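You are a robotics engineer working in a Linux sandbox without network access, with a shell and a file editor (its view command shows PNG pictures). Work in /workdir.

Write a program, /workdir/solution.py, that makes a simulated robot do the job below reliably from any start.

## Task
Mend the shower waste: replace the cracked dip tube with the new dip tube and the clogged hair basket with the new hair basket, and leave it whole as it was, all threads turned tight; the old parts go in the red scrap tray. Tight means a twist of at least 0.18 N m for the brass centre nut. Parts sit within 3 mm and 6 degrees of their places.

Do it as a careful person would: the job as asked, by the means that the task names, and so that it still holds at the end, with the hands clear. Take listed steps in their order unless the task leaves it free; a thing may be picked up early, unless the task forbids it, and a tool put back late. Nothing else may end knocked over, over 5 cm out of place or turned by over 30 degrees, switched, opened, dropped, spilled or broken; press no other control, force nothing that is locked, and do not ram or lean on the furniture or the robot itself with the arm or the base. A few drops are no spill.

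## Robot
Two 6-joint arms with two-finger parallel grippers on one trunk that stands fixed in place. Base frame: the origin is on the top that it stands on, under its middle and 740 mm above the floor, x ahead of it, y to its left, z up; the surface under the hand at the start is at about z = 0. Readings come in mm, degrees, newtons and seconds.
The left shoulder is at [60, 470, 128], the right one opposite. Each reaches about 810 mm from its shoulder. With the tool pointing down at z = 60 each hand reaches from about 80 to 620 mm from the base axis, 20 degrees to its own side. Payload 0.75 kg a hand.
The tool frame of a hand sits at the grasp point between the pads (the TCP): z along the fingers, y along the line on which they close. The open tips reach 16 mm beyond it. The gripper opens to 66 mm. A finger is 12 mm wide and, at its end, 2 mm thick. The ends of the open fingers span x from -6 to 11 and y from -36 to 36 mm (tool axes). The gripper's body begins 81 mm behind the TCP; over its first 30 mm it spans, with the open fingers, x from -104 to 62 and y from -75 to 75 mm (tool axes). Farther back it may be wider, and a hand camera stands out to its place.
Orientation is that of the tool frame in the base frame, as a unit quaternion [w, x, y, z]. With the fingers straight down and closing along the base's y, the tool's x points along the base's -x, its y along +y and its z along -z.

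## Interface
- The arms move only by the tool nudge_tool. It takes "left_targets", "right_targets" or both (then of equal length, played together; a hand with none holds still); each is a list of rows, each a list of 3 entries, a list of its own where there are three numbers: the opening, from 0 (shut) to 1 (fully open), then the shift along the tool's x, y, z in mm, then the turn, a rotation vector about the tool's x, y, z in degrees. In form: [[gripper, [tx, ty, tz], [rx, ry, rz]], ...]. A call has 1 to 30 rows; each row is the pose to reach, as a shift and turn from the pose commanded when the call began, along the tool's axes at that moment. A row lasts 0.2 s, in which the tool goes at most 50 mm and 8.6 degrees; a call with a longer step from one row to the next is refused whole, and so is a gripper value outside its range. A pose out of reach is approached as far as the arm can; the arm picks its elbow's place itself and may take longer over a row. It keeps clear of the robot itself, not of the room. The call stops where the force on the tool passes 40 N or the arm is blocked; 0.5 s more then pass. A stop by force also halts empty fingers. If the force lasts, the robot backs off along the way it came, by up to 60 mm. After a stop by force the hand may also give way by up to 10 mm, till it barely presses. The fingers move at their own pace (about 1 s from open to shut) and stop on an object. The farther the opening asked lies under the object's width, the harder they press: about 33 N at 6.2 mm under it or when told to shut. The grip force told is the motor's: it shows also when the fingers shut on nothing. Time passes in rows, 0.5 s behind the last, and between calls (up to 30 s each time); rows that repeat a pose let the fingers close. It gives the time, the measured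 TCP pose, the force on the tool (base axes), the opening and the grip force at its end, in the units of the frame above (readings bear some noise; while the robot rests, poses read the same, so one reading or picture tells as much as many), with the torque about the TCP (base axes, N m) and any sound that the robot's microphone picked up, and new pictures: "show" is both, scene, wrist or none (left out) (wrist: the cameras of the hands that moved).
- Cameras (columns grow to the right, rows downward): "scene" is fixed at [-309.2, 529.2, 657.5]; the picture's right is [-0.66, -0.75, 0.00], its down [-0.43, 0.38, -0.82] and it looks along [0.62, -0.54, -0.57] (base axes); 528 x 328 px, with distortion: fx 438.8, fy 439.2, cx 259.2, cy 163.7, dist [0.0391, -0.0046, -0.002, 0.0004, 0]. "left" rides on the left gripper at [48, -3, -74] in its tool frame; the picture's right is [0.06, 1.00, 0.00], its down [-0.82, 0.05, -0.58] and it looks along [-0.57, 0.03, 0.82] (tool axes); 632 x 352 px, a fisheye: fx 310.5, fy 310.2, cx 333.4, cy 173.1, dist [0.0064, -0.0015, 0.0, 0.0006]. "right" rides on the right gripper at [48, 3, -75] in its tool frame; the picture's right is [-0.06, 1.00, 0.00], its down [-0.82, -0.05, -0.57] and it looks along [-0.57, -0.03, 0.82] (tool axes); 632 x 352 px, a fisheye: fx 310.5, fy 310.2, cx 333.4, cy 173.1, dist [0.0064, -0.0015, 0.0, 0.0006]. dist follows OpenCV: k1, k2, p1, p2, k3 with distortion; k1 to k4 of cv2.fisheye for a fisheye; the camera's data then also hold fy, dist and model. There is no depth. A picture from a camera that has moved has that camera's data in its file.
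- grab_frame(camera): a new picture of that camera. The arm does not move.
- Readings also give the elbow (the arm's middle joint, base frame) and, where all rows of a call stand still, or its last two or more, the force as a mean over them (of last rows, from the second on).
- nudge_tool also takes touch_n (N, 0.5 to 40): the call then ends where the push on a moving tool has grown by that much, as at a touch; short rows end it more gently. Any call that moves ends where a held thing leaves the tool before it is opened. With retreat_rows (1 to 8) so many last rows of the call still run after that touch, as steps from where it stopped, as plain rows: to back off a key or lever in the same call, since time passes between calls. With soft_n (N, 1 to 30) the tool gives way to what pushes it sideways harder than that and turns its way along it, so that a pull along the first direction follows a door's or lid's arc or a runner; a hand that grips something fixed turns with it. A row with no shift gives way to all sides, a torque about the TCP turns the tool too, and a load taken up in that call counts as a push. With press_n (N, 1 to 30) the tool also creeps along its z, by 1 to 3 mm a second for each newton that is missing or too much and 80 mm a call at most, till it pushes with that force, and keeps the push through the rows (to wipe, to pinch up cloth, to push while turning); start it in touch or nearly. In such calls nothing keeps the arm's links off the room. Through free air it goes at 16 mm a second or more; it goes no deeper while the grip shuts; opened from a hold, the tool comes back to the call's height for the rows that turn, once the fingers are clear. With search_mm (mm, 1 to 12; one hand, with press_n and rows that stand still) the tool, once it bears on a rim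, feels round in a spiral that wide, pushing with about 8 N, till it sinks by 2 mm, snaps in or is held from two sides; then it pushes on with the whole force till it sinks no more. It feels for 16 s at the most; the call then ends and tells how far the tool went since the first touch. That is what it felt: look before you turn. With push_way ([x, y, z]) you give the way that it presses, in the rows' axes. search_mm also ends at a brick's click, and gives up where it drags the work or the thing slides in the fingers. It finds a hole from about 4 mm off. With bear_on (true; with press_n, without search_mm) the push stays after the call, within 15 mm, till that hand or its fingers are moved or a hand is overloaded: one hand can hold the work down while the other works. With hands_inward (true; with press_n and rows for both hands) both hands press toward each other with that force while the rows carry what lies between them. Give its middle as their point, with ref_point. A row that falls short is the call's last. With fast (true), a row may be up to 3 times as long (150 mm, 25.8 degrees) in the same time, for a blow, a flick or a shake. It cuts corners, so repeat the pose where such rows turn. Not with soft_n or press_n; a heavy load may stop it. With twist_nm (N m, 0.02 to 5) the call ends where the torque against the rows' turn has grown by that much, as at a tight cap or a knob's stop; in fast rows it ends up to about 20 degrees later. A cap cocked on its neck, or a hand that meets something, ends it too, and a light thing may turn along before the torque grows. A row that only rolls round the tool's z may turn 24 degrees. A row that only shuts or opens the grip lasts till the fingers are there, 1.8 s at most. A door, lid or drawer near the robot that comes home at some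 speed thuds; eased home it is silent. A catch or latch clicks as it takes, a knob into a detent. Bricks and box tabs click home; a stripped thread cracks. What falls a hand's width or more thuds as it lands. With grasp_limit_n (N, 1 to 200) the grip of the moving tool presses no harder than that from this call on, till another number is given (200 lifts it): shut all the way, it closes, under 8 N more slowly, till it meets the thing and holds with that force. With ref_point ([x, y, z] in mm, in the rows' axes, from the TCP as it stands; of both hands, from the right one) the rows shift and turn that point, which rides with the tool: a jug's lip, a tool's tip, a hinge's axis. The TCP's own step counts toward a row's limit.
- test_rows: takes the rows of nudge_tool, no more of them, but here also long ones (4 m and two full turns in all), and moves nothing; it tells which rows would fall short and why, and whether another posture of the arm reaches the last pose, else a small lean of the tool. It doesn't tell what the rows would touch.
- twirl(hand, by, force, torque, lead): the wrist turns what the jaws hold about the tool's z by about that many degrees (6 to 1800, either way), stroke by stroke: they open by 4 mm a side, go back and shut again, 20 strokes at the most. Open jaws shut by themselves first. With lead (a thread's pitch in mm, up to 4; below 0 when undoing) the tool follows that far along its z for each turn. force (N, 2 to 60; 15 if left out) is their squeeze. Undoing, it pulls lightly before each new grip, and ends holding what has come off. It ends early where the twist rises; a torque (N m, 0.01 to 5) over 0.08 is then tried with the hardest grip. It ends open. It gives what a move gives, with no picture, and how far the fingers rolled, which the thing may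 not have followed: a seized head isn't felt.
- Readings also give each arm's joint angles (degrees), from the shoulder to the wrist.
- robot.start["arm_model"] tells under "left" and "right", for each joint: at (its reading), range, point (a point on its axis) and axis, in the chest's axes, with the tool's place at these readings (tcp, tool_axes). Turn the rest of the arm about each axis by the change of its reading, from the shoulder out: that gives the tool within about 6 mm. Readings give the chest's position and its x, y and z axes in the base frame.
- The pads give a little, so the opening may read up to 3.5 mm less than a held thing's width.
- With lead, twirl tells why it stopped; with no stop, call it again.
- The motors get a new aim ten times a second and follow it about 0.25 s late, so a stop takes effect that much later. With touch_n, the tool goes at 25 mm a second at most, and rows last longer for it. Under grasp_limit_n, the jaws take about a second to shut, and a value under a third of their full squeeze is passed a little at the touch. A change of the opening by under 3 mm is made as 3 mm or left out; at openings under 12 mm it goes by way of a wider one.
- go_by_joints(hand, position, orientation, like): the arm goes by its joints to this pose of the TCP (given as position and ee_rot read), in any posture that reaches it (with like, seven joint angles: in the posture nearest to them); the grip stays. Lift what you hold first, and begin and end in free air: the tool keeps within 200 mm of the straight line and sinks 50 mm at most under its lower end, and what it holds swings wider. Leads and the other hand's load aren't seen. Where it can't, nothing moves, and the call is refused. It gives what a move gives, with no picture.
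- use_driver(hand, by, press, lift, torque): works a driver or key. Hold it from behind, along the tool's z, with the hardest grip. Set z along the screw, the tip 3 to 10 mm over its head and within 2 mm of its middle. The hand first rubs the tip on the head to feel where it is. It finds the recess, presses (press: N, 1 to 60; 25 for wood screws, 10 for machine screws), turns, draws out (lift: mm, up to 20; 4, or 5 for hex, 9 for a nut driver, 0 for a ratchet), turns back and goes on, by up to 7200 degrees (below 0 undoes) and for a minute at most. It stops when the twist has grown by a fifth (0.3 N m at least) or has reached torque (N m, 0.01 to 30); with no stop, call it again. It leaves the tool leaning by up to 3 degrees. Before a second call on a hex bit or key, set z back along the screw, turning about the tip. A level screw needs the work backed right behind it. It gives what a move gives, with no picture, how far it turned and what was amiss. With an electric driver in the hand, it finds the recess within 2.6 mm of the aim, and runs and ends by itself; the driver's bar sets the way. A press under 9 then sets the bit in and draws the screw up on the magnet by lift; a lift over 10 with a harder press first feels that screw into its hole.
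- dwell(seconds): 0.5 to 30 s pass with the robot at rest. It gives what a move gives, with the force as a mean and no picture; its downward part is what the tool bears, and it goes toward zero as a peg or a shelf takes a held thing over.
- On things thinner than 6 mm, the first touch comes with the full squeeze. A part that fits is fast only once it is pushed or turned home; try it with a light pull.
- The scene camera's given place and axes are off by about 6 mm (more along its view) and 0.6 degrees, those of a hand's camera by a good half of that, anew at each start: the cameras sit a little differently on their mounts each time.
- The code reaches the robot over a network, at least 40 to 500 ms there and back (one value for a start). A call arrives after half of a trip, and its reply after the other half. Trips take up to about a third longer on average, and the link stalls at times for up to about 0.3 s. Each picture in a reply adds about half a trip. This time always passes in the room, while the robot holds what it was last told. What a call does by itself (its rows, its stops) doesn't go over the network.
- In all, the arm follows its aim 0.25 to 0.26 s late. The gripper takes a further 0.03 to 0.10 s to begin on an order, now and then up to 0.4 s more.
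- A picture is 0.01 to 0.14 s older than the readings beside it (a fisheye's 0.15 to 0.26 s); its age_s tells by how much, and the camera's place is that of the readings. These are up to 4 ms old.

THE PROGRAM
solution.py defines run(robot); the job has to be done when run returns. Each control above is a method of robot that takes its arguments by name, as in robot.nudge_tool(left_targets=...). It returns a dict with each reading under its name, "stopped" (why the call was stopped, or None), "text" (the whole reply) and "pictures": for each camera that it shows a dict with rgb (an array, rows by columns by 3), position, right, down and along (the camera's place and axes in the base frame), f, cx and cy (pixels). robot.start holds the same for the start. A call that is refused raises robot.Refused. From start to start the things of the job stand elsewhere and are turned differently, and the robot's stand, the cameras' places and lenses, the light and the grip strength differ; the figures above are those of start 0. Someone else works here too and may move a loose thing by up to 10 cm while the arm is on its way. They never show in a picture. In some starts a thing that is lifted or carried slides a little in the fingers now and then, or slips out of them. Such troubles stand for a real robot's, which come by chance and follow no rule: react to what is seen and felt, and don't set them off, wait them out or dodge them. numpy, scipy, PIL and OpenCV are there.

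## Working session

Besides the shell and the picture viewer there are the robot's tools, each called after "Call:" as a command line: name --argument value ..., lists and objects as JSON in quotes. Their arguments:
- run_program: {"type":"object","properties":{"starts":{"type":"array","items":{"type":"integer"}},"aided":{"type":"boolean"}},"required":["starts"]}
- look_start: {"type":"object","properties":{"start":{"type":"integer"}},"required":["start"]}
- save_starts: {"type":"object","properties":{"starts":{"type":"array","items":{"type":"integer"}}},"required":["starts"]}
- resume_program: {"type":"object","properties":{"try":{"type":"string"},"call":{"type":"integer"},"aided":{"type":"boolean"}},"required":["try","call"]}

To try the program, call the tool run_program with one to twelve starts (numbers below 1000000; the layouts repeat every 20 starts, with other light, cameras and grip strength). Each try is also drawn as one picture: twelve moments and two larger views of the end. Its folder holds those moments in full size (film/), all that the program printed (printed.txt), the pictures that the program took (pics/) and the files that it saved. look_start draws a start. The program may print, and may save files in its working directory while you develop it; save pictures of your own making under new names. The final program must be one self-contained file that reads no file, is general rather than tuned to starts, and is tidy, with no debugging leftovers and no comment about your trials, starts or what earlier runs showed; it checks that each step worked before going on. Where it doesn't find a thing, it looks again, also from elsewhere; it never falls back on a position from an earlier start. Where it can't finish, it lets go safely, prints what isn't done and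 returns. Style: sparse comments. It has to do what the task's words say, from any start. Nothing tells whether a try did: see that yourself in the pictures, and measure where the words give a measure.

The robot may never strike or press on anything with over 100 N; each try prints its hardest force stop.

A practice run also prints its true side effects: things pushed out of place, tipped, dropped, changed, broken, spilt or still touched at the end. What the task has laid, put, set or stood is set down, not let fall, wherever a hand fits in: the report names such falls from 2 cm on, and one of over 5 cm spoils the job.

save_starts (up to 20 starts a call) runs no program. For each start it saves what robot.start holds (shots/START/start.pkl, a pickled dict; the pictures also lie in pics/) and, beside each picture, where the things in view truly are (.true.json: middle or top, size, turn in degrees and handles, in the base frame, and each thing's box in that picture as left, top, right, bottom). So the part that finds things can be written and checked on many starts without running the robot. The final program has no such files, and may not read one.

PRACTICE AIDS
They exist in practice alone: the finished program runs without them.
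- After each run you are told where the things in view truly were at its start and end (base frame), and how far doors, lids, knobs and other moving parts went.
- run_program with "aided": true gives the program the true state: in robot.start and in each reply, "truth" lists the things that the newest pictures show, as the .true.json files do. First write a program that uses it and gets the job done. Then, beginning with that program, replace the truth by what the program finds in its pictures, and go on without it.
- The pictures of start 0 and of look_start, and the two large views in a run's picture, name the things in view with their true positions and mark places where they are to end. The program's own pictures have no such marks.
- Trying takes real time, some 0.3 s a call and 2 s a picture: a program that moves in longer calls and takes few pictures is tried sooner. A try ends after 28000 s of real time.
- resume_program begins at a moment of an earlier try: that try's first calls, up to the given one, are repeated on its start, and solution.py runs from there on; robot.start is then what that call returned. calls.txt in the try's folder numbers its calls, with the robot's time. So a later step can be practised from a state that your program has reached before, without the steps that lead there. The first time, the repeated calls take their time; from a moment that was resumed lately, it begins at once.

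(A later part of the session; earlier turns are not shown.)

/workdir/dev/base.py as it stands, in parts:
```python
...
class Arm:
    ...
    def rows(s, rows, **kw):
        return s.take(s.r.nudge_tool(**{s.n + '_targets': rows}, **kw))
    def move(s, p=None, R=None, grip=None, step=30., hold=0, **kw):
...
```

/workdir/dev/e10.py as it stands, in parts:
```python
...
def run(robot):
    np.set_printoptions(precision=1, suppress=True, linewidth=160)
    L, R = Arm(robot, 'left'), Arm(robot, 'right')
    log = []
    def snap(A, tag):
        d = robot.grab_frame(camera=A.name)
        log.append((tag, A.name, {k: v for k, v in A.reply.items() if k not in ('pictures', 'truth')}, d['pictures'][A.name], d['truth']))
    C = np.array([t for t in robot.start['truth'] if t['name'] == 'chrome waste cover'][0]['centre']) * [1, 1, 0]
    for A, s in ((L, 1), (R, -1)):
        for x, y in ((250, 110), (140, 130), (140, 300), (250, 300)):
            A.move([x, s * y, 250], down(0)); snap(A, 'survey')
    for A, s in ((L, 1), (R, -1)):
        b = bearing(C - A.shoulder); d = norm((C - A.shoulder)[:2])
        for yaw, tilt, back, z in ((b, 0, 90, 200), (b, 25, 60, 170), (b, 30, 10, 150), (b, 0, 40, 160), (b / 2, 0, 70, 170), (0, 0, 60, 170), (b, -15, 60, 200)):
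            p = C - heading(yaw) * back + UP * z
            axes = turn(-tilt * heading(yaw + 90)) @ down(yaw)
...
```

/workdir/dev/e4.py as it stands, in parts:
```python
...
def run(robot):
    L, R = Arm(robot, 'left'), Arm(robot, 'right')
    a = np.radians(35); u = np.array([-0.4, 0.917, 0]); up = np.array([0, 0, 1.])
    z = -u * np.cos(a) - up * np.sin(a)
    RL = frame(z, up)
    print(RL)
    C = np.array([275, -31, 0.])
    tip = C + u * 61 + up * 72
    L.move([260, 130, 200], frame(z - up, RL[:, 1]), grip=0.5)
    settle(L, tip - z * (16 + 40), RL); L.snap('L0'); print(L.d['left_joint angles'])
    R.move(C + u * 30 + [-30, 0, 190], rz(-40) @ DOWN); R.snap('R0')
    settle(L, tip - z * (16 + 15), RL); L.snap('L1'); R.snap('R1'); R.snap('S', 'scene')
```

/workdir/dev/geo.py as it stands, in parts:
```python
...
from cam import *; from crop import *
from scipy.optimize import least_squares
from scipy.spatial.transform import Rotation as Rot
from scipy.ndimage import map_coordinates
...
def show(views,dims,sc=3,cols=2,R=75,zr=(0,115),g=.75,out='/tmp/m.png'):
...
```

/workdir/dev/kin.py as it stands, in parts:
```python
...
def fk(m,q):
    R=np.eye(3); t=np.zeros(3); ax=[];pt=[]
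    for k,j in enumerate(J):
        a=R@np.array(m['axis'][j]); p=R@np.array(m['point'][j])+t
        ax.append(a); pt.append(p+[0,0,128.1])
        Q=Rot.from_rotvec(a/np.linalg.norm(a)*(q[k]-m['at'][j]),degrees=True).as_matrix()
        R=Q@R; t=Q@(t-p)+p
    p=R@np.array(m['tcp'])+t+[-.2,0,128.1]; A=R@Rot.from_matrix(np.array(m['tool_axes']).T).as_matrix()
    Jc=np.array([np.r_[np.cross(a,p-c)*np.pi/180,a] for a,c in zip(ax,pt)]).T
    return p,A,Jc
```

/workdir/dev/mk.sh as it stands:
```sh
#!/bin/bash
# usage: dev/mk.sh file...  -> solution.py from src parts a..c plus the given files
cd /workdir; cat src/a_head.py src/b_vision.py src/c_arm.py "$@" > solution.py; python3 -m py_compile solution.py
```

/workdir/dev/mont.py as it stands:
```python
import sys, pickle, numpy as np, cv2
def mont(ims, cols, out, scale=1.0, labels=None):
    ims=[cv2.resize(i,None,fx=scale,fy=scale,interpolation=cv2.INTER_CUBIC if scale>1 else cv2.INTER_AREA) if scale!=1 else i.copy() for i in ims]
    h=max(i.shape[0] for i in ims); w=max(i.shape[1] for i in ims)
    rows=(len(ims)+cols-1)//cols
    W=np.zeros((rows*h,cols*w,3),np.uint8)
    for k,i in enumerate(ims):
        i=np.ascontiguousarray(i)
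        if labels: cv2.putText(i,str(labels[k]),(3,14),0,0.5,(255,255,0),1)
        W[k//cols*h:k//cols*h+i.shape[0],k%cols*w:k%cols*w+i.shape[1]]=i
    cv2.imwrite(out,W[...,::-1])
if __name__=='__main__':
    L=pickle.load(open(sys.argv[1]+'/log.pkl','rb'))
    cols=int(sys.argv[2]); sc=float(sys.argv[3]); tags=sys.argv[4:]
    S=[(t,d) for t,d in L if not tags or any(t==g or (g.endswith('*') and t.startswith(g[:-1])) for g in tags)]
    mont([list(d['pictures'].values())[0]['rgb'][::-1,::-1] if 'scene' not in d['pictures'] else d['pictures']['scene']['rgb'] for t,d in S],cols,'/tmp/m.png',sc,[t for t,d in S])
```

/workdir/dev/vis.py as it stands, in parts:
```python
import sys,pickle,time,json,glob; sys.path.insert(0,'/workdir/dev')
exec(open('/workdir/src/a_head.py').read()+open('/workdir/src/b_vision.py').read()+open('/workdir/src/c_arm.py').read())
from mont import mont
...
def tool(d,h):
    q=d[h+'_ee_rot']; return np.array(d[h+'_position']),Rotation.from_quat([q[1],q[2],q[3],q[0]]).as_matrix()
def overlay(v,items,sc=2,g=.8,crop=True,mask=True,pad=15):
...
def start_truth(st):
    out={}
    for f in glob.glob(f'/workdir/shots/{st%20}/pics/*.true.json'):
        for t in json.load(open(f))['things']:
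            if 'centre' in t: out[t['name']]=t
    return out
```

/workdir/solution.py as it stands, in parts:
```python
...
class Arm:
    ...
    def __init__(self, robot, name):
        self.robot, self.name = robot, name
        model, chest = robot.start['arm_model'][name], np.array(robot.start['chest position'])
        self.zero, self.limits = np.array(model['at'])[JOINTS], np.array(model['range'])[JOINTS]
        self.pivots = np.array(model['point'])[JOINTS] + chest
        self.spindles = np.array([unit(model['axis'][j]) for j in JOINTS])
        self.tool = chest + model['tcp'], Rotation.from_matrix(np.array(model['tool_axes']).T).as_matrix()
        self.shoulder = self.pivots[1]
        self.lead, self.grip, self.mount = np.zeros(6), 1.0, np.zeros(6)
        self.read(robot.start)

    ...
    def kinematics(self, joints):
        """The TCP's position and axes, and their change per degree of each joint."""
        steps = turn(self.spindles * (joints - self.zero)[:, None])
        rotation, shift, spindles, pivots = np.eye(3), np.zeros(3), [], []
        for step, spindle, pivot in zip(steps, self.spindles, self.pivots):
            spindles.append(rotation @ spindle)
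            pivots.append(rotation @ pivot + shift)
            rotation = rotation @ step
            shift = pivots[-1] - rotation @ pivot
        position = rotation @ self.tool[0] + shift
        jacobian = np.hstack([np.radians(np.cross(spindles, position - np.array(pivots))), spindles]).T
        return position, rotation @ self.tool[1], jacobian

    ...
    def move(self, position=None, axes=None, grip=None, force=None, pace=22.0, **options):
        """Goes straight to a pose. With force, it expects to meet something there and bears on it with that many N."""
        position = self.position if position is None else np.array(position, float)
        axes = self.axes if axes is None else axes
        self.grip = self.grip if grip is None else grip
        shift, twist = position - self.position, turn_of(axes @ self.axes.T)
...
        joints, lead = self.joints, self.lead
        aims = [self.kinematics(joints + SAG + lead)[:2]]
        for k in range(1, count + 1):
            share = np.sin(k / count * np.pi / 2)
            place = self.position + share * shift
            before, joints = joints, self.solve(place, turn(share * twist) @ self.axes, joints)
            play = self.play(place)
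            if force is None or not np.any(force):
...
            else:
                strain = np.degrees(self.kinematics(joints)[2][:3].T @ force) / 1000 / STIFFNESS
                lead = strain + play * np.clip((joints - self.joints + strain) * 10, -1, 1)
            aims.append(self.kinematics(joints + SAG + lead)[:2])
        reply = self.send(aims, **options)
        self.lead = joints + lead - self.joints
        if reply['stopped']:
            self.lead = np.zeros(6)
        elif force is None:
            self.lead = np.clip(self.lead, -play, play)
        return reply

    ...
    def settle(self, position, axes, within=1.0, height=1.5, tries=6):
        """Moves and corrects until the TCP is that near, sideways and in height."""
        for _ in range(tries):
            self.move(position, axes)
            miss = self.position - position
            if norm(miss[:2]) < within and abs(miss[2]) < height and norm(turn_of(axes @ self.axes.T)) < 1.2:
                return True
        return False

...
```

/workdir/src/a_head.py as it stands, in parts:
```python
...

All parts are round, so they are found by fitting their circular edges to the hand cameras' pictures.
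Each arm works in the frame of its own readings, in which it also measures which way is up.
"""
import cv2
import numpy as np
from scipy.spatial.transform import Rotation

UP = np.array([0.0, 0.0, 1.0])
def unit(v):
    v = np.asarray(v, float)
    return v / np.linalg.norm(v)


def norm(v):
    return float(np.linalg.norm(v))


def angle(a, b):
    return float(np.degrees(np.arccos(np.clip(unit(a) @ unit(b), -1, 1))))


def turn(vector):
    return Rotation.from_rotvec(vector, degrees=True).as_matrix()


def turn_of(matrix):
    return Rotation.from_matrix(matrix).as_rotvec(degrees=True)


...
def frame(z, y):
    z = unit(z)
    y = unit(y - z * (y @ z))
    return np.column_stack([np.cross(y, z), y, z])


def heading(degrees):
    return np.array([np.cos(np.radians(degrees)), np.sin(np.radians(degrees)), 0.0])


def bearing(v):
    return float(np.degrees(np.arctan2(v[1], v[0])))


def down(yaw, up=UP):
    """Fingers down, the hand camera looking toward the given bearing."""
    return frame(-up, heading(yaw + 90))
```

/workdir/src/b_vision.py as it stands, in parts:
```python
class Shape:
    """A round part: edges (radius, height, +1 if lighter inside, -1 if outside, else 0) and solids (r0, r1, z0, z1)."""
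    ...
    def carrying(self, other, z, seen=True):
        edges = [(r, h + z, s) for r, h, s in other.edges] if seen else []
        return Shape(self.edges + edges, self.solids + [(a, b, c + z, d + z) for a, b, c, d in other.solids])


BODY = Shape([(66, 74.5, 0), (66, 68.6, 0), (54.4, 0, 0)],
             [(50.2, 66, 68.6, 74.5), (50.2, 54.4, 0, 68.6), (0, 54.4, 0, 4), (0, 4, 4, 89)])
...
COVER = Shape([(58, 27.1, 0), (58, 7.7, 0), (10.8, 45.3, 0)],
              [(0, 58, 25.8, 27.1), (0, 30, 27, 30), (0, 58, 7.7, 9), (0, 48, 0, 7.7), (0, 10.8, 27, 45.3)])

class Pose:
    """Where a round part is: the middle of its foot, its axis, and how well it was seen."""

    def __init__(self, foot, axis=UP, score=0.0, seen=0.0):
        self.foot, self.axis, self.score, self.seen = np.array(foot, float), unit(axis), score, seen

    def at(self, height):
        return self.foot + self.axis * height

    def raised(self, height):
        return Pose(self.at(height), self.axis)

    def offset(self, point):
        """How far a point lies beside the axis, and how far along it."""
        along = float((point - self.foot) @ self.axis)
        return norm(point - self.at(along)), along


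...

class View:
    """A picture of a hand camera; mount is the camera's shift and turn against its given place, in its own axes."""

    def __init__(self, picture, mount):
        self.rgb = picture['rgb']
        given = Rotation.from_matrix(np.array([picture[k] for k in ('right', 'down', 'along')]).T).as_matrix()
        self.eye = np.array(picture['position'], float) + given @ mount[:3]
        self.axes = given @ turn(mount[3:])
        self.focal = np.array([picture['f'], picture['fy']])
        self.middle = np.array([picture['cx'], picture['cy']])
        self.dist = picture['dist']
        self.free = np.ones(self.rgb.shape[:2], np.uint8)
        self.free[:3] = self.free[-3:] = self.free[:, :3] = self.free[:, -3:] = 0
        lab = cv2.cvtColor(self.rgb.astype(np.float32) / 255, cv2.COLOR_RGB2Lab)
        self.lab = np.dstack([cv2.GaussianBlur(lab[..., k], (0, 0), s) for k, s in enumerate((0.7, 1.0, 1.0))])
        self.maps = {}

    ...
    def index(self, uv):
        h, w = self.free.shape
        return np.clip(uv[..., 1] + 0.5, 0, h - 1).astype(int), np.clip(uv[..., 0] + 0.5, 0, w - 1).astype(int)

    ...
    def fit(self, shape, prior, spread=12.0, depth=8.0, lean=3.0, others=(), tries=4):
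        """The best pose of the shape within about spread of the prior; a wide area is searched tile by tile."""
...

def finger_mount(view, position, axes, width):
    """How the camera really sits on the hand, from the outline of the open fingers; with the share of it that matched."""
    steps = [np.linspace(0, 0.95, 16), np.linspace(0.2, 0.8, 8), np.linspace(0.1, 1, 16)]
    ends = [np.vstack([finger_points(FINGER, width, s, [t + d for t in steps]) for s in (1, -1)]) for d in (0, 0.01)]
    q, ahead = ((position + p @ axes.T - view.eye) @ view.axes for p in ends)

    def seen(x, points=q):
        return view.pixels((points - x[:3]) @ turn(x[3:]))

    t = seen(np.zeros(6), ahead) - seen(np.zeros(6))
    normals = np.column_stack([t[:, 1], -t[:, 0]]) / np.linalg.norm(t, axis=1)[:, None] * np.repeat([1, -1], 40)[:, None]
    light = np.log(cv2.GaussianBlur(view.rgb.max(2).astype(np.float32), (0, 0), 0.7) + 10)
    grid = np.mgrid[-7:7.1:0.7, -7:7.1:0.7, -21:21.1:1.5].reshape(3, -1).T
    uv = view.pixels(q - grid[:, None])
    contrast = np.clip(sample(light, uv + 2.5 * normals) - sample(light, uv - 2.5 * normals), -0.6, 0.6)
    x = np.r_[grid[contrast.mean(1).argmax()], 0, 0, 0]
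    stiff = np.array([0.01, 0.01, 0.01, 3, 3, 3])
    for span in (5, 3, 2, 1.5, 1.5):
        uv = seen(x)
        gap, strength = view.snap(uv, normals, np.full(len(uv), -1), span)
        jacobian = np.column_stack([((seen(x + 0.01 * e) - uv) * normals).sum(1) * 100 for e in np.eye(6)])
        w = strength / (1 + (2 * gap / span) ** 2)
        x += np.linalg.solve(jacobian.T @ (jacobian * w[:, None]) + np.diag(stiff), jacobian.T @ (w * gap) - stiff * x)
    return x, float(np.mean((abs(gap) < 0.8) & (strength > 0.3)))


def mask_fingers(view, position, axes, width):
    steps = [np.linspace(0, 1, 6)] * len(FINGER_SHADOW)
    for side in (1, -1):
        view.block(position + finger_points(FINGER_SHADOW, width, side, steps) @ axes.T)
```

View /tmp/m.png

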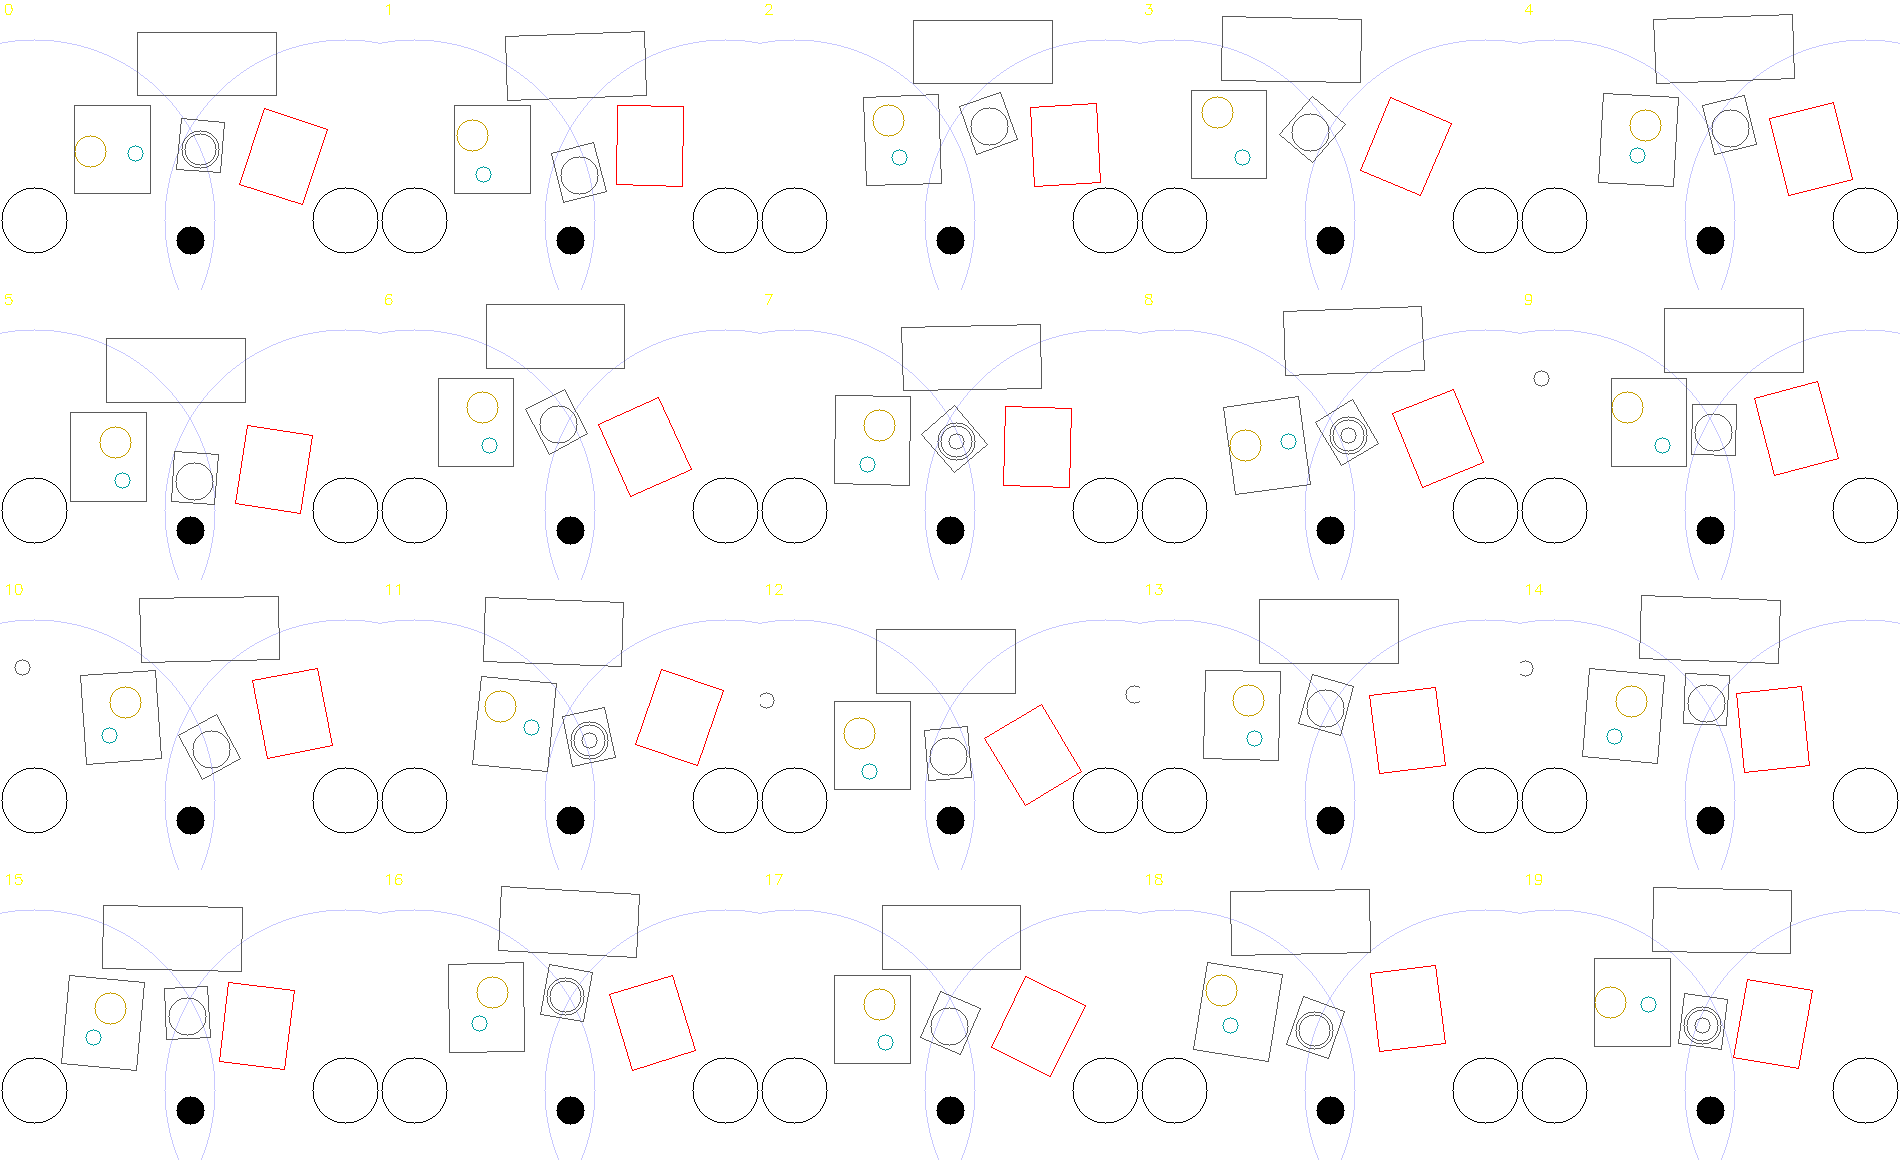

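```bash
cd /workdir; cp -r src /tmp/src_old; python3 - <<'E'
s=open('src/a_head.py').read()
s=s.replace('''All parts are round, so they are found by fitting their circular edges to the hand cameras' pictures.
Each arm works in the frame of its own readings, in which it also measures which way is up.
''','''All parts are round, so they are found by fitting their circular edges to the hand cameras' pictures.
The arms first calibrate themselves on the waste. The nearer one works the cover and the nut while the other holds
the body down; the right one clears away the old parts and the left one brings the new.
''')
s=s.replace("from scipy.spatial.transform","from scipy.optimize import least_squares\nfrom scipy.spatial.transform")
s=s.replace('''def down(yaw, up=UP):
    """Fingers down, the hand camera looking toward the given bearing."""
    return frame(-up, heading(yaw + 90))
''','''def down(yaw, tilt=0.0):
    """Fingers down, the hand camera looking toward the given bearing; tilt swings the tips that way."""
    return turn(-tilt * heading(yaw + 90)) @ frame(-UP, heading(yaw + 90))
''')
open('src/a_head.py','w').write(s)

s=open('src/b_vision.py').read()
a=s.index('class View:'); b=s.index("        self.focal = ")
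s=s[:a]+'''class View:
    """A picture of a hand camera, taken from eye; the columns of axes are its right, down and forward."""

    def __init__(self, picture, eye, axes):
        self.rgb, self.eye, self.axes = picture['rgb'], eye, axes
'''+s[b:]
a=s.index('def finger_mount'); b=s.index("    steps = [np.linspace(0, 0.95")
s=s[:a]+'''def camera_mount(picture, position, axes, width):
    """The camera's place and axes in the tool frame, from the outline of the open fingers, and the share that matched."""
    given = Rotation.from_matrix(np.column_stack([picture[k] for k in ('right', 'down', 'along')])).as_matrix()
    view = View(picture, (picture['position'] - position) @ axes, axes.T @ given)
'''+s[b:]
s=s.replace("q, ahead = ((position + p @ axes.T - view.eye) @ view.axes for p in ends)","q, ahead = ((p - view.eye) @ view.axes for p in ends)")
s=s.replace("    return x, float(np.mean((abs(gap) < 0.8) & (strength > 0.3)))","    return view.eye + view.axes @ x[:3], view.axes @ turn(x[3:]), float(np.mean((abs(gap) < 0.8) & (strength > 0.3)))")
open('src/b_vision.py','w').write(s)
E
cat > src/c_arm.py <<'E'


JOINTS = [0, 1, 3, 4, 5, 6]
STIFFNESS = np.array([0.75, 4.6, 4.0, 0.17, 0.65, 0.18])  # N m per degree
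SAG = np.array([0.0, -1.1, -0.38, 0.0, -0.05, 0.0])
REACH, HAND = 580.0, 200.0  # shoulder to wrist with the elbow still bent; wrist to TCP


class Trouble(Exception):
    pass


class Arm:
    """One arm, in calibrated poses. Its joints stick, so their aims lead them by the play that friction leaves."""

    def __init__(self, robot, name):
        self.robot, self.name = robot, name
        model, chest = robot.start['arm_model'][name], np.array(robot.start['chest position'])
        self.zero = np.array(model['at'])[JOINTS]
        self.pivots = np.array(model['point'])[JOINTS] + chest
        self.spindles = np.array([unit(model['axis'][j]) for j in JOINTS])
        self.tool = chest + model['tcp'], Rotation.from_matrix(np.array(model['tool_axes']).T).as_matrix()
        self.shoulder = self.pivots[1]
        self.side = np.sign(self.shoulder[1])
        self.offsets, self.lead, self.grip = np.zeros(6), np.zeros(6), 1.0
        self.read(robot.start)
        self.eye, self.gaze, _ = camera_mount(robot.start['pictures'][name], self.position, self.axes, self.width)

    def read(self, reply):
        w, x, y, z = reply[self.name + '_ee_rot']
        self.joints = self.offsets + self.solve(np.array(reply[self.name + '_position']), Rotation.from_quat([x, y, z, w]).as_matrix(),
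                                                np.array(reply[self.name + '_joint angles'])[JOINTS])
        self.position, self.axes, _ = self.kinematics(self.joints)
        self.width, self.reply = reply[self.name + '_width'], reply
        return reply

    def kinematics(self, joints):
        """The TCP's position and axes, and their change per degree of each joint."""
        steps = turn(self.spindles * (joints - self.zero)[:, None])
        rotation, shift, spindles, pivots = np.eye(3), np.zeros(3), [], []
        for step, spindle, pivot in zip(steps, self.spindles, self.pivots):
            spindles.append(rotation @ spindle)
            pivots.append(rotation @ pivot + shift)
            rotation = rotation @ step
            shift = pivots[-1] - rotation @ pivot
        position = rotation @ self.tool[0] + shift
        jacobian = np.hstack([np.radians(np.cross(spindles, position - np.array(pivots))), spindles]).T
        return position, rotation @ self.tool[1], jacobian

    def solve(self, position, axes, joints):
        for _ in range(12):
            p, a, jacobian = self.kinematics(joints)
            error = np.r_[position - p, turn_of(axes @ a.T)]
            step = np.linalg.solve(jacobian.T @ jacobian + 0.01 * np.eye(6), jacobian.T @ error)
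            joints = joints + step / max(1, abs(step).max() / 25)
            if abs(jacobian @ step).max() < 0.05:
                break
        return joints

    def toward(self, point):
        return bearing(point - self.shoulder)

    def reaches(self, position, axes, spare=0.0):
        return norm(position - HAND * axes[:, 2] - self.shoulder) < REACH - spare

    def move(self, position=None, axes=None, grip=None, force=None, pace=22.0, **options):
        """Goes straight to a pose. With force, it expects to meet something there and bears on it with that many N."""
        position = self.position if position is None else np.array(position, float)
        axes = self.axes if axes is None else axes
        self.grip = self.grip if grip is None else grip
        shift, twist = position - self.position, turn_of(axes @ self.axes.T)
        count = int(np.ceil(max(norm(shift) / pace, norm(twist) / 4.5))) + 2
        joints, lead, bias = self.joints, self.lead, SAG - self.offsets
        aims = [self.kinematics(joints + bias + lead)[:2]]
        for k in range(1, count + 1):
            share = np.sin(k / count * np.pi / 2)
            place = self.position + share * shift
            before, joints = joints, self.solve(place, turn(share * twist) @ self.axes, joints)
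            play = np.array([0.15, 0.0016 * norm((place - self.shoulder)[:2]), 0.37, 0.1, 0.15, 0.15])
            if force is None:
                lead = np.clip(np.clip(lead, -play, play) + 15 * play * (joints - before), -play, play)
            else:
                strain = np.degrees(self.kinematics(joints)[2][:3].T @ force) / 1000 / STIFFNESS
                goal = strain + play * np.clip(5 * (joints - self.joints + strain), -1, 1)
                lead = self.lead + share * (goal - self.lead)
            aims.append(self.kinematics(joints + bias + lead)[:2])
        reply = self.send(aims, **options)
        self.lead = joints + lead - self.joints
        if reply['stopped']:
            self.lead = np.zeros(6)
        elif force is None:
            self.lead = np.clip(self.lead, -play, play)
        return reply

    def send(self, aims, **options):
        path = aims[:1]
        for position, axes in aims[1:]:
            p, a = path[-1]
            twist = turn_of(axes @ a.T)
            count = int(max(norm(position - p) / 45, norm(twist) / 8)) + 1
            path += [(p + (position - p) * k / count, turn(twist * k / count) @ a) for k in range(1, count + 1)]
        for first in range(0, len(path) - 1, 30):
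            p, a = path[first]
            rows = [[self.grip, ((q - p) @ a).tolist(), turn_of(a.T @ b).tolist()] for q, b in path[first + 1:first + 31]]
            if self.read(self.robot.nudge_tool(**{self.name + '_targets': rows}, **options))['stopped']:
                break
        return self.reply

    def rest(self, grip=None, **options):
        """Keeps the aims as they are; the fingers may move."""
        self.grip = self.grip if grip is None else grip
        aim = self.joints + self.lead
        self.read(self.robot.nudge_tool(**{self.name + '_targets': [[self.grip, [0, 0, 0], [0, 0, 0]]]}, **options))
        self.lead = aim - self.joints
        return self.reply

    def settle(self, position, axes, within=1.0, height=1.5, tries=6):
        """Moves and corrects until the TCP is that near, sideways and in height."""
        for _ in range(tries):
            self.move(position, axes)
            miss = self.position - position
            if norm(miss[:2]) < within and abs(miss[2]) < height and norm(turn_of(axes @ self.axes.T)) < 1.2:
                return True
        return False

    def look(self):
        picture = self.rest(show='wrist')['pictures'][self.name]
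        view = View(picture, self.position + self.axes @ self.eye, self.axes @ self.gaze)
        mask_fingers(view, self.position, self.axes, self.width)
        return view


def calibrate(arms, sightings):
    """Finds the joints' offsets from sightings (arm, joints, middle and axis in the tool frame) of the shut waste."""

    def misfit(x):
        rows = [x[:18] / np.tile([1, 1, 1, 2, 2, 2, 0.5, 0.5, 0.5], 2) * 0.6]
        for arm, joints, middle, axis in sightings:
            own = x[9 * arms.index(arm):][:9]
            position, axes, _ = arm.kinematics(joints + own[:6])
            axes = axes @ turn(own[6:])
            rows.append(np.r_[position + axes @ middle - np.r_[x[18:], 90], np.degrees(axes @ axis)[:2] * 1.5]
                        * 130 / norm(middle - arm.eye))
        return np.concatenate(rows)

    guess = np.median([arm.kinematics(q)[0] + arm.kinematics(q)[1] @ middle for arm, q, middle, _ in sightings], axis=0)
    x = least_squares(misfit, np.r_[np.zeros(18), guess[:2]], loss='soft_l1', f_scale=3).x
    x = least_squares(misfit, x, loss='cauchy', f_scale=1.5).x
    for arm, own in zip(arms, (x[:9], x[9:18])):
        arm.offsets = arm.offsets + own[:6]
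        arm.eye, arm.gaze = turn(own[6:]) @ arm.eye, turn(own[6:]) @ arm.gaze
        arm.read(arm.reply)
    return Pose(np.r_[x[18:], 0])
E
cat > /tmp/c.py <<'E'
exec(open('/workdir/dev/vis.py').read())
out=pickle.load(open('/tmp/fits.pkl','rb'))
class Rb: pass
for st in (0,2,3,7):
  s,log=pickle.load(open('runs/012_start%s/log.pkl'%st,'rb')); rb=Rb(); rb.start=s
  c=np.array(start_truth(st)['chrome waste cover']['centre'])
  for use in (('view',),('view','survey'),('view','survey','hold')):
    arms=[Arm(rb,'left'),Arm(rb,'right')]; S=[]; al=[]
    for (a,k),(tag,hh,d,foot,axis,score,seen,eye,ax) in out.items():
        if a!=st or score<.45 or seen<.55: continue
        A=arms[hh=='right']; A.read(d); o=(A,A.joints.copy(),(foot+axis*90-A.position)@A.axes,axis@A.axes); al.append((tag,o))
        if tag in use and not (tag=='hold' and A.joints[3]>50): S.append(o)
    g=[A.gaze for A in arms]; t=time.time()
    P=calibrate(arms,S); R={}
    for tag,(A,q,m,ax) in al:
        p,a,_=A.kinematics(q+A.offsets); a=a@A.gaze@g[arms.index(A)].T
        R.setdefault(tag+('2' if q[3]>50 else ''),[]).append(np.r_[p+a@m-P.at(90),(a@ax)[:2]*57.3])
    print(st,len(S),P.at(90)-c,*[k+str(np.sqrt((np.array(v)**2).mean(0)).round(1)) for k,v in R.items()],round(time.time()-t,1))
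E
python3 /tmp/c.py
```

```text
0 11 [ 7.23 -1.08  0.  ] survey[1.7 1.5 1.3 0.2 0.8] view[0.2 0.3 0.3 0.3 0.3] hold[2.1 0.8 0.8 0.6 0.3] hold2[2.1 3.6 1.  0.4 0.2] 0.2
0 16 [ 6.48 -1.02  0.  ] survey[0.6 1.2 1.1 0.3 0.9] view[0.2 0.4 0.3 0.3 0.3] hold[2.1 0.9 0.6 0.4 0.2] hold2[1.8 3.5 1.2 0.3 0.3] 0.4
0 22 [ 6.44 -1.06  0.  ] survey[0.7 1.1 1.3 0.2 0.9] view[0.3 0.4 0.3 0.2 0.3] hold[0.9 0.3 0.5 0.4 0.2] hold2[1.2 2.2 0.6 0.2 0.2] 0.6
2 7 [ 0.05 -0.09  0.  ] survey[0.8 0.6 0.4 0.6 0.4] view[0.3 0.3 0.2 0.2 0.3] hold[1.2 1.  1.8 0.5 0.8] hold2[1.7 2.1 1.8 0.2 0.9] 0.2
2 9 [-0.3  -0.31  0.  ] survey[0.6 0.3 0.3 0.6 0.3] view[0.3 0.2 0.2 0.2 0.3] hold[1.2 1.  1.8 0.5 0.8] hold2[1.8 1.8 1.8 0.2 0.9] 0.2
2 15 [-2.87  1.74  0.  ] survey[0.7 0.4 0.4 0.6 0.4] view[0.4 0.2 0.2 0.3 0.3] hold[0.8 0.7 0.7 0.3 0.4] hold2[1.8 3.7 2.6 0.4 0.7] 0.4
3 9 [ 2.18 -0.44  0.  ] survey[1.  1.3 2.3 0.9 0.7] view[0.3 0.4 0.5 0.2 0.3] hold[1.9 2.3 0.8 0.7 0.3] hold2[2.4 5.9 2.1 0.6 0.1] 0.2
3 12 [ 0.24 -0.    0.  ] survey[0.7 1.1 1.7 0.8 0.6] view[0.4 0.3 0.6 0.2 0.3] hold[1.8 2.  1.5 0.4 0.4] hold2[1.8 5.2 1.5 0.4 0.1] 0.3
3 18 [ 2.   -0.95  0.  ] survey[1.4 1.2 1.4 0.7 0.9] view[0.5 0.3 0.4 0.3 0.5] hold[0.6 0.7 0.5 0.3 0.3] hold2[0.6 1.5 1.1 0.1 0.2] 0.3
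7 12 [-0.43  3.71  0.  ] survey[2.1 1.8 0.8 0.3 0.9] view[0.2 0.4 0.7 0.8 0.4] hold[1.6 1.3 0.7 0.3 0.3] hold2[1.3 3.3 0.4 0.2 0.3] 0.4
7 16 [-0.93  3.79  0.  ] survey[0.4 1.3 0.4 0.3 1. ] view[0.4 0.4 0.7 0.8 0.5] hold[1.5 1.6 0.5 0.3 0.4] hold2[1.1 3.1 0.8 0.2 0.2] 0.4
7 22 [-0.49  4.1   0.  ] survey[0.8 1.2 0.5 0.3 1. ] view[0.3 0.3 0.6 0.8 0.6] hold[0.9 0.8 0.4 0.2 0.3] hold2[1.4 1.9 0.8 0.2 0.2] 0.6
```

```bash
cd /workdir; python3 - <<'E'
s=open('src/c_arm.py').read()
s=s.replace('''    def reaches(self, position, axes, spare=0.0):
        return norm(position - HAND * axes[:, 2] - self.shoulder) < REACH - spare
''','''    def reaches(self, position, axes):
        return norm(position - HAND * axes[:, 2] - self.shoulder) < REACH

    def slant(self, position):
        """The least tilt of the fingers away from the shoulder with which the arm reaches this far."""
        return next((t for t in range(0, 40, 2) if self.reaches(position, down(self.toward(position), t))), 40)
''')
open('src/c_arm.py','w').write(s)
s=open('src/b_vision.py').read()
s=s.replace('''

class Pose:''','''SHUT = BODY.carrying(COVER, 67)


class Pose:''')
open('src/b_vision.py','w').write(s)
E
cat > src/d_job.py <<'E'


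SURVEY = [(250, 110, 0), (140, 130, 0), (170, 280, 0), (70, 290, -85)]
PAD = np.array([2.5, 0.0, 11.0])
TIP = np.array([3.4, 0.0, 16.6])


class Job:
    def __init__(self, robot):
        self.robot = robot
        self.arms = self.left, self.right = Arm(robot, 'left'), Arm(robot, 'right')

    def withdraw(self, arm):
        arm.move([arm.position[0], arm.position[1], max(arm.position[2], 170)], grip=1.0)
        arm.move([130, 310 * arm.side, 220], down(-60 * arm.side))

    def survey(self):
        shots = []
        for arm in self.arms:
            for x, y, yaw in SURVEY:
                arm.move([x, y * arm.side, 250], down(yaw * arm.side))
                shots.append((arm, arm.look(), arm.joints))
        fits = [view.fit(SHUT, Pose([260, -20, 0]), 170, 15, 4) for _, view, _ in shots[0:2] + shots[4:6]]
        waste = max(fits, key=lambda p: p.score * min(1, p.seen / 0.7))
        for arm in self.arms:
            way = arm.toward(waste.foot)
            for swivel, least in ((0, 0), (-0.8 * way, 0), (0, 25)):
                tilt = max(least, arm.slant(waste.at(165) - 50 * heading(way)))
                axes = down(way, tilt) @ turn([0, 0, -swivel])
                arm.move(waste.at(100) + axes @ [35, 0, -75], axes)
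                shots.append((arm, arm.look(), arm.joints))
            self.withdraw(arm)
        sightings = []
        for arm, view, joints in shots:
            pose, (position, axes, _) = view.fit(SHUT, waste, 28, 15, 4), arm.kinematics(joints)
            if pose.score > 0.4 and pose.seen > 0.55:
                sightings.append((arm, joints, (pose.at(90) - position) @ axes, pose.axis @ axes))
        self.waste = calibrate(self.arms, sightings)
        for arm, view, joints in shots:
            position, axes, _ = arm.kinematics(joints + arm.offsets)
            view.eye, view.axes = position + axes @ arm.eye, axes @ arm.gaze
        self.views = [view for _, view, _ in shots]
        print('sightings', len(sightings), self.waste.foot, self.left.offsets, self.right.offsets)

    def hold(self, arm, shape, force):
        """Presses the flange down with the shut fingers, which come in low from the arm's own side."""
        for _ in range(3):
            way = arm.toward(self.waste.foot)
            axes = down(way, 55) @ turn([0, 0, -90 * arm.side])
            spot = self.waste.at(76) - 61.5 * heading(way)
            if angle(arm.axes[:, 2], -UP) < 40:
                arm.move(spot - 130 * heading(way) + 130 * UP, down(way + 90 * arm.side), grip=1.0)
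            arm.move(spot + 25 * UP - 50 * axes[:, 2], axes, grip=1.0)
            pose = arm.look().fit(shape, self.waste, 12, 6, 1.5)
            print('hold fit', pose.foot, pose.score, pose.seen)
            self.waste = Pose(pose.foot)
            spot = pose.at(76) - 61.5 * heading(way) - axes @ TIP
            arm.rest(0.0)
            arm.settle(spot + 6 * UP, axes, height=2.5)
            for share in (0.3, 0.7, 1.0):
                arm.move(spot, axes, force=-share * force * UP)
                print('  press', arm.position - spot, arm.reply[arm.name + '_force'])
            if arm.position[2] > spot[2] - 4:
                return
        raise Trouble('the waste could not be held down')
E
cat > dev/log.py <<'E'


import pickle as _pk, time as _tm
np.set_printoptions(precision=1, suppress=True, linewidth=200)
_LOG = []
_look = Arm.look
def _logged(self):
    v = _look(self)
    d = self.reply
    _LOG.append(dict(t=d['time_s'], hand=self.name, picture=d['pictures'][self.name], eye=v.eye, axes=v.axes, free=np.packbits(v.free), position=self.position, tool=self.axes, width=self.width, truth=d.get('truth'), fits=[]))
    v.entry = _LOG[-1]
    return v
Arm.look = _logged
_fit = View.fit
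def _fitted(self, shape, prior, *a, **k):
    p = _fit(self, shape, prior, *a, **k)
    if hasattr(self, 'entry'): self.entry['fits'].append((shape.edges, shape.solids, p.foot, p.axis, p.score, p.seen, prior.foot, self.eye, self.axes))
    return p
View.fit = _fitted
def dump():
    _pk.dump(_LOG, open('log.pkl', 'wb'))
def tr(arm, *names):
    for t in arm.reply.get('truth', []):
        if 'centre' in t and any(n in t['name'] for n in names): print('     T', t['name'], t['centre'], 'yaw', t['yaw'], 'tilt', t['tilt'], t['foot_top_z'])
def say(arm, tag=''):
    d = arm.reply
    x = [l for l in d['text'].split('\n') if not l.startswith(('time_s', 'left_', 'right_', 'chest', 'left joints', 'right joints', 'truth'))]
    print(f"{d['time_s']:.0f} {arm.name[0]} {tag}", arm.position, 'F', d[arm.name + '_force'], 'Tz', d[arm.name + '_wrist_torque'][2], 'w', arm.width, d['stopped'] or '', *x)
def save(job, name):
    st = {k: (('P', v.foot, v.axis) if isinstance(v, Pose) else v) for k, v in vars(job).items() if isinstance(v, (Pose, np.ndarray, float))}
    _pk.dump((st, [dict(offsets=a.offsets, eye=a.eye, gaze=a.gaze, lead=a.lead, grip=a.grip) for a in job.arms]), open(name, 'wb'))
    print('saved', name, 'at', max(a.reply['time_s'] for a in job.arms))
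def load(robot, path):
    st, arms = _pk.load(open(path, 'rb'))
    global camera_mount
    camera_mount = lambda *a: (None, None, 1)
    robot.start.setdefault('pictures', {}).update(left=None, right=None)
    robot.start.setdefault('arm_model', _pk.load(open('/workdir/shots/%s/start.pkl' % (int(path.split('start')[1].split('/')[0]) % 20), 'rb'))['arm_model'])
    job = Job(robot)
    for a, d in zip(job.arms, arms): vars(a).update(d); a.read(robot.start)
    for k, v in st.items(): setattr(job, k, Pose(*v[1:]) if isinstance(v, tuple) else v)
    return job
E
cat > dev/e11.py <<'E'


def run(robot):
    job = Job(robot)
    try:
        job.survey()
        for e, v in zip(_LOG, job.views): e['eye'], e['axes'] = v.eye, v.axes
        L, R = job.arms
        job.hold(L, SHUT, 10)
        axes = down(0)
        R.move(job.waste.at(165), axes)
        p = R.look().fit(SHUT, job.waste, 10, 6, 1.5); print(p.foot, p.axis * 57, p.score)
        spot = p.at(67 + 39.5) - axes @ PAD
        R.settle(spot + 20 * UP, axes); R.settle(spot, axes); say(R, 'at knob'); R.rest(0.0); say(R, 'shut')
        spot = R.position
        for f in range(4, 34, 4):
            R.move(spot, axes, force=f * UP); say(R, 'pull %d' % f); L.read(R.reply); say(L)
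            if R.position[2] > spot[2] + 7: break
        R.move(spot + 40 * UP, axes); say(R); R.look(); tr(R, 'body', 'cover')
        R.move([40, -190, 155], axes); R.move([40, -190, 60], axes)
        for z in (55, 51, 48):
            R.move([40, -190, z], axes); say(R, z)
        R.rest(1.0); R.move([40, -190, 110], axes); R.look(); tr(R, 'cover')
        R.move([60, -190, 160], axes)
        R.move(job.waste.at(140), axes)
        R.look(); tr(R, 'body', 'nut')
        save(job, 's1.pkl')
    finally:
        dump()
E
dev/mk.sh src/d_job.py dev/log.py dev/e11.py
```

```text
(no output)
```

Call:
run_program --starts '[0]' --aided true

```text
start 0: the program ran to its end; ended at 149 s after 66 calls; force stops 0; side effects: sw body is still touched; picture: runs/013_start0/film.png
truly, at the start (base frame, mm): shower waste body middle [285.0, -32.0, 45.0], turned -95.0 degrees; new dip tube middle [269.0, 302.0, 28.0], turned -171.0 degrees; new hair basket middle [263.0, 166.0, 19.0], turned -88.0 degrees; chrome waste cover middle [275.0, -31.0, 90.0], turned -95.0 degrees; cracked dip tube middle [275.0, -31.0, 42.0], turned -95.0 degrees; red scrap tray top [252.0, -283.0, 4.0], turned -108.0 degrees; waste spares tray middle [275.0, 235.0, 19.0], turned -90.0 degrees; red scrap tray middle [252.0, -283.0, 14.0], turned -108.0 degrees; shower waste leaflet middle [533.0, -51.0, 133.0], turned -90.0 degrees
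truly, at the end (base frame, mm): shower waste body middle [285.0, -33.0, 45.0], turned -96.0 degrees; new dip tube middle [269.0, 302.0, 28.0], turned -171.0 degrees; new hair basket middle [263.0, 166.0, 19.0], turned -88.0 degrees; brass centre nut middle [275.0, -32.0, 83.0], turned -96.0 degrees; chrome waste cover middle [30.0, -188.0, 23.0], turned -96.0 degrees; cracked dip tube middle [275.0, -32.0, 42.0], turned -96.0 degrees; clogged hair basket middle [275.0, -31.0, 60.0], turned -96.0 degrees; red scrap tray top [252.0, -283.0, 4.0], turned -108.0 degrees; waste spares tray middle [275.0, 235.0, 19.0], turned -90.0 degrees; shower waste leaflet middle [533.0, -51.0, 133.0], turned -90.0 degrees; red scrap tray middle [252.0, -283.0, 14.0], turned -108.0 degrees
sightings 10 [283.  -32.5   0. ] [-0.8 -0.2 -0.3  1.7 -1.1  0.8] [ 0.2  0.1  0.2 -0.7 -2.4 -0.2]
hold fit [280.1 -34.6   0.6] 0.5871494774865564 0.6995614035087719
  press [ 0.2  0.6 -1.2] [-1.0, -0.6, 7.8]
  press [ 0.2  0.8 -1.2] [-1.4, -0.3, 13.2]
  press [ 0.3  1.7 -0.9] [-0.5, -0.3, 19.5]
[284.1 -33.   -0.3] [-0.7  0.2 57. ] 0.6246574517910931
116 r at knob [285.3 -33.3 117. ] F [0.6, 0.5, 2.8] Tz 0.01 w 66.0 
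118 r shut [284.8 -32.3 116.4] F [-0.6, -0.5, 3.4] Tz -0.01 w 22.6 
119 r pull 4 [284.7 -32.5 116.3] F [0.8, 0.9, -12.2] Tz 0.01 w 22.6 
119 l  [252.2  36.9  85.3] F [-1.1, -0.3, 17.7] Tz -0.02 w 0.0 
120 r pull 8 [284.7 -32.4 116.3] F [0.9, 1.7, -15.5] Tz -0.01 w 22.6 
120 l  [252.2  36.9  85.3] F [0.2, -0.1, 18.4] Tz -0.02 w 0.0 
122 r pull 12 [284.5 -32.4 116.4] F [0.7, 1.6, -18.6] Tz -0.06 w 22.6 
122 l  [252.2  36.9  85.3] F [0.2, 0.5, 16.6] Tz -0.02 w 0.0 
123 r pull 16 [285.6 -29.2 132.9] F [0.4, 0.2, -3.7] Tz 0.0 w 22.6  heard: pop
123 l  [252.1  36.9  85.3] F [0.0, 0.3, 17.2] Tz -0.07 w 0.0  heard: pop
125 r  [284.  -34.3 153. ] F [-3.6, -7.5, -2.3] Tz 0.02 w 22.6 
     T shower waste body [285.0, -33.0, 45.0] yaw -96.0 tilt 0 [0.0, 89.0]
     T chrome waste cover [274.0, -33.0, 126.0] yaw -96.0 tilt 1 [103.0, 150.0]
134 r 55 [  38.9 -188.7   55.2] F [-0.6, 0.7, 1.6] Tz -0.02 w 22.6 
135 r 51 [  40.1 -189.    50.6] F [-0.7, 1.0, 1.7] Tz 0.0 w 22.6 
137 r 48 [  40.1 -189.    50.1] F [0.2, -2.7, 15.2] Tz 0.04 w 22.6 
     T chrome waste cover [30.0, -188.0, 23.0] yaw -96.0 tilt 0 [0.0, 45.0]
     T shower waste body [285.0, -33.0, 45.0] yaw -96.0 tilt 0 [0.0, 89.0]
     T brass centre nut [275.0, -32.0, 83.0] yaw -96.0 tilt 0 [76.0, 90.0]
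saved s1.pkl at 149.1
```

```bash
cd /workdir; cat > dev/show.py <<'E'
# usage: show.py rundir cols scale [indices|a:b] [-c]
exec(open('/workdir/dev/vis.py').read())
def entries(run): return pickle.load(open(run+'/log.pkl','rb'))
def view_of(e):
    v=View(e['picture'],e['eye'],e['axes']); v.free=np.unpackbits(e['free'])[:v.free.size].reshape(v.free.shape); return v
def drawn(e,sc=1,crop=False,fits=True):
    v=view_of(e); items=[]
    for f in e['fits'][-4:] if fits else []:
        v.eye,v.axes=f[7:9]; items.append((Shape(f[0],f[1]),Pose(f[2],f[3])))
    return overlay(v,items,sc=sc,crop=crop,mask=False)
if __name__=='__main__':
    L=entries(sys.argv[1]); a=[x for x in sys.argv[4:] if x[0]!='-' or x[1].isdigit()]; idx=[]
    for x in a: idx+= list(range(len(L)))[slice(*[int(y) if y else None for y in x.split(':')])] if ':' in x else [int(x)%len(L)]
    idx=idx or range(len(L))
    mont([drawn(L[i],float(sys.argv[3]),'-c' in sys.argv,'-n' not in sys.argv) for i in idx],int(sys.argv[2]),'/tmp/m.png',1,['%d %s t%.0f %s'%(i,L[i]['hand'][0],L[i]['t'],' '.join('%.2f/%.1f'%(f[4],f[5]) for f in L[i]['fits'][-4:])) for i in idx])
E
python3 dev/show.py runs/013_start0 3 1 3 7 8: ; tail -3 runs/013_start0/calls.txt
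```

```text
64 144.3 s nudge_tool
65 148.1 s nudge_tool
66 149.1 s nudge_tool
```

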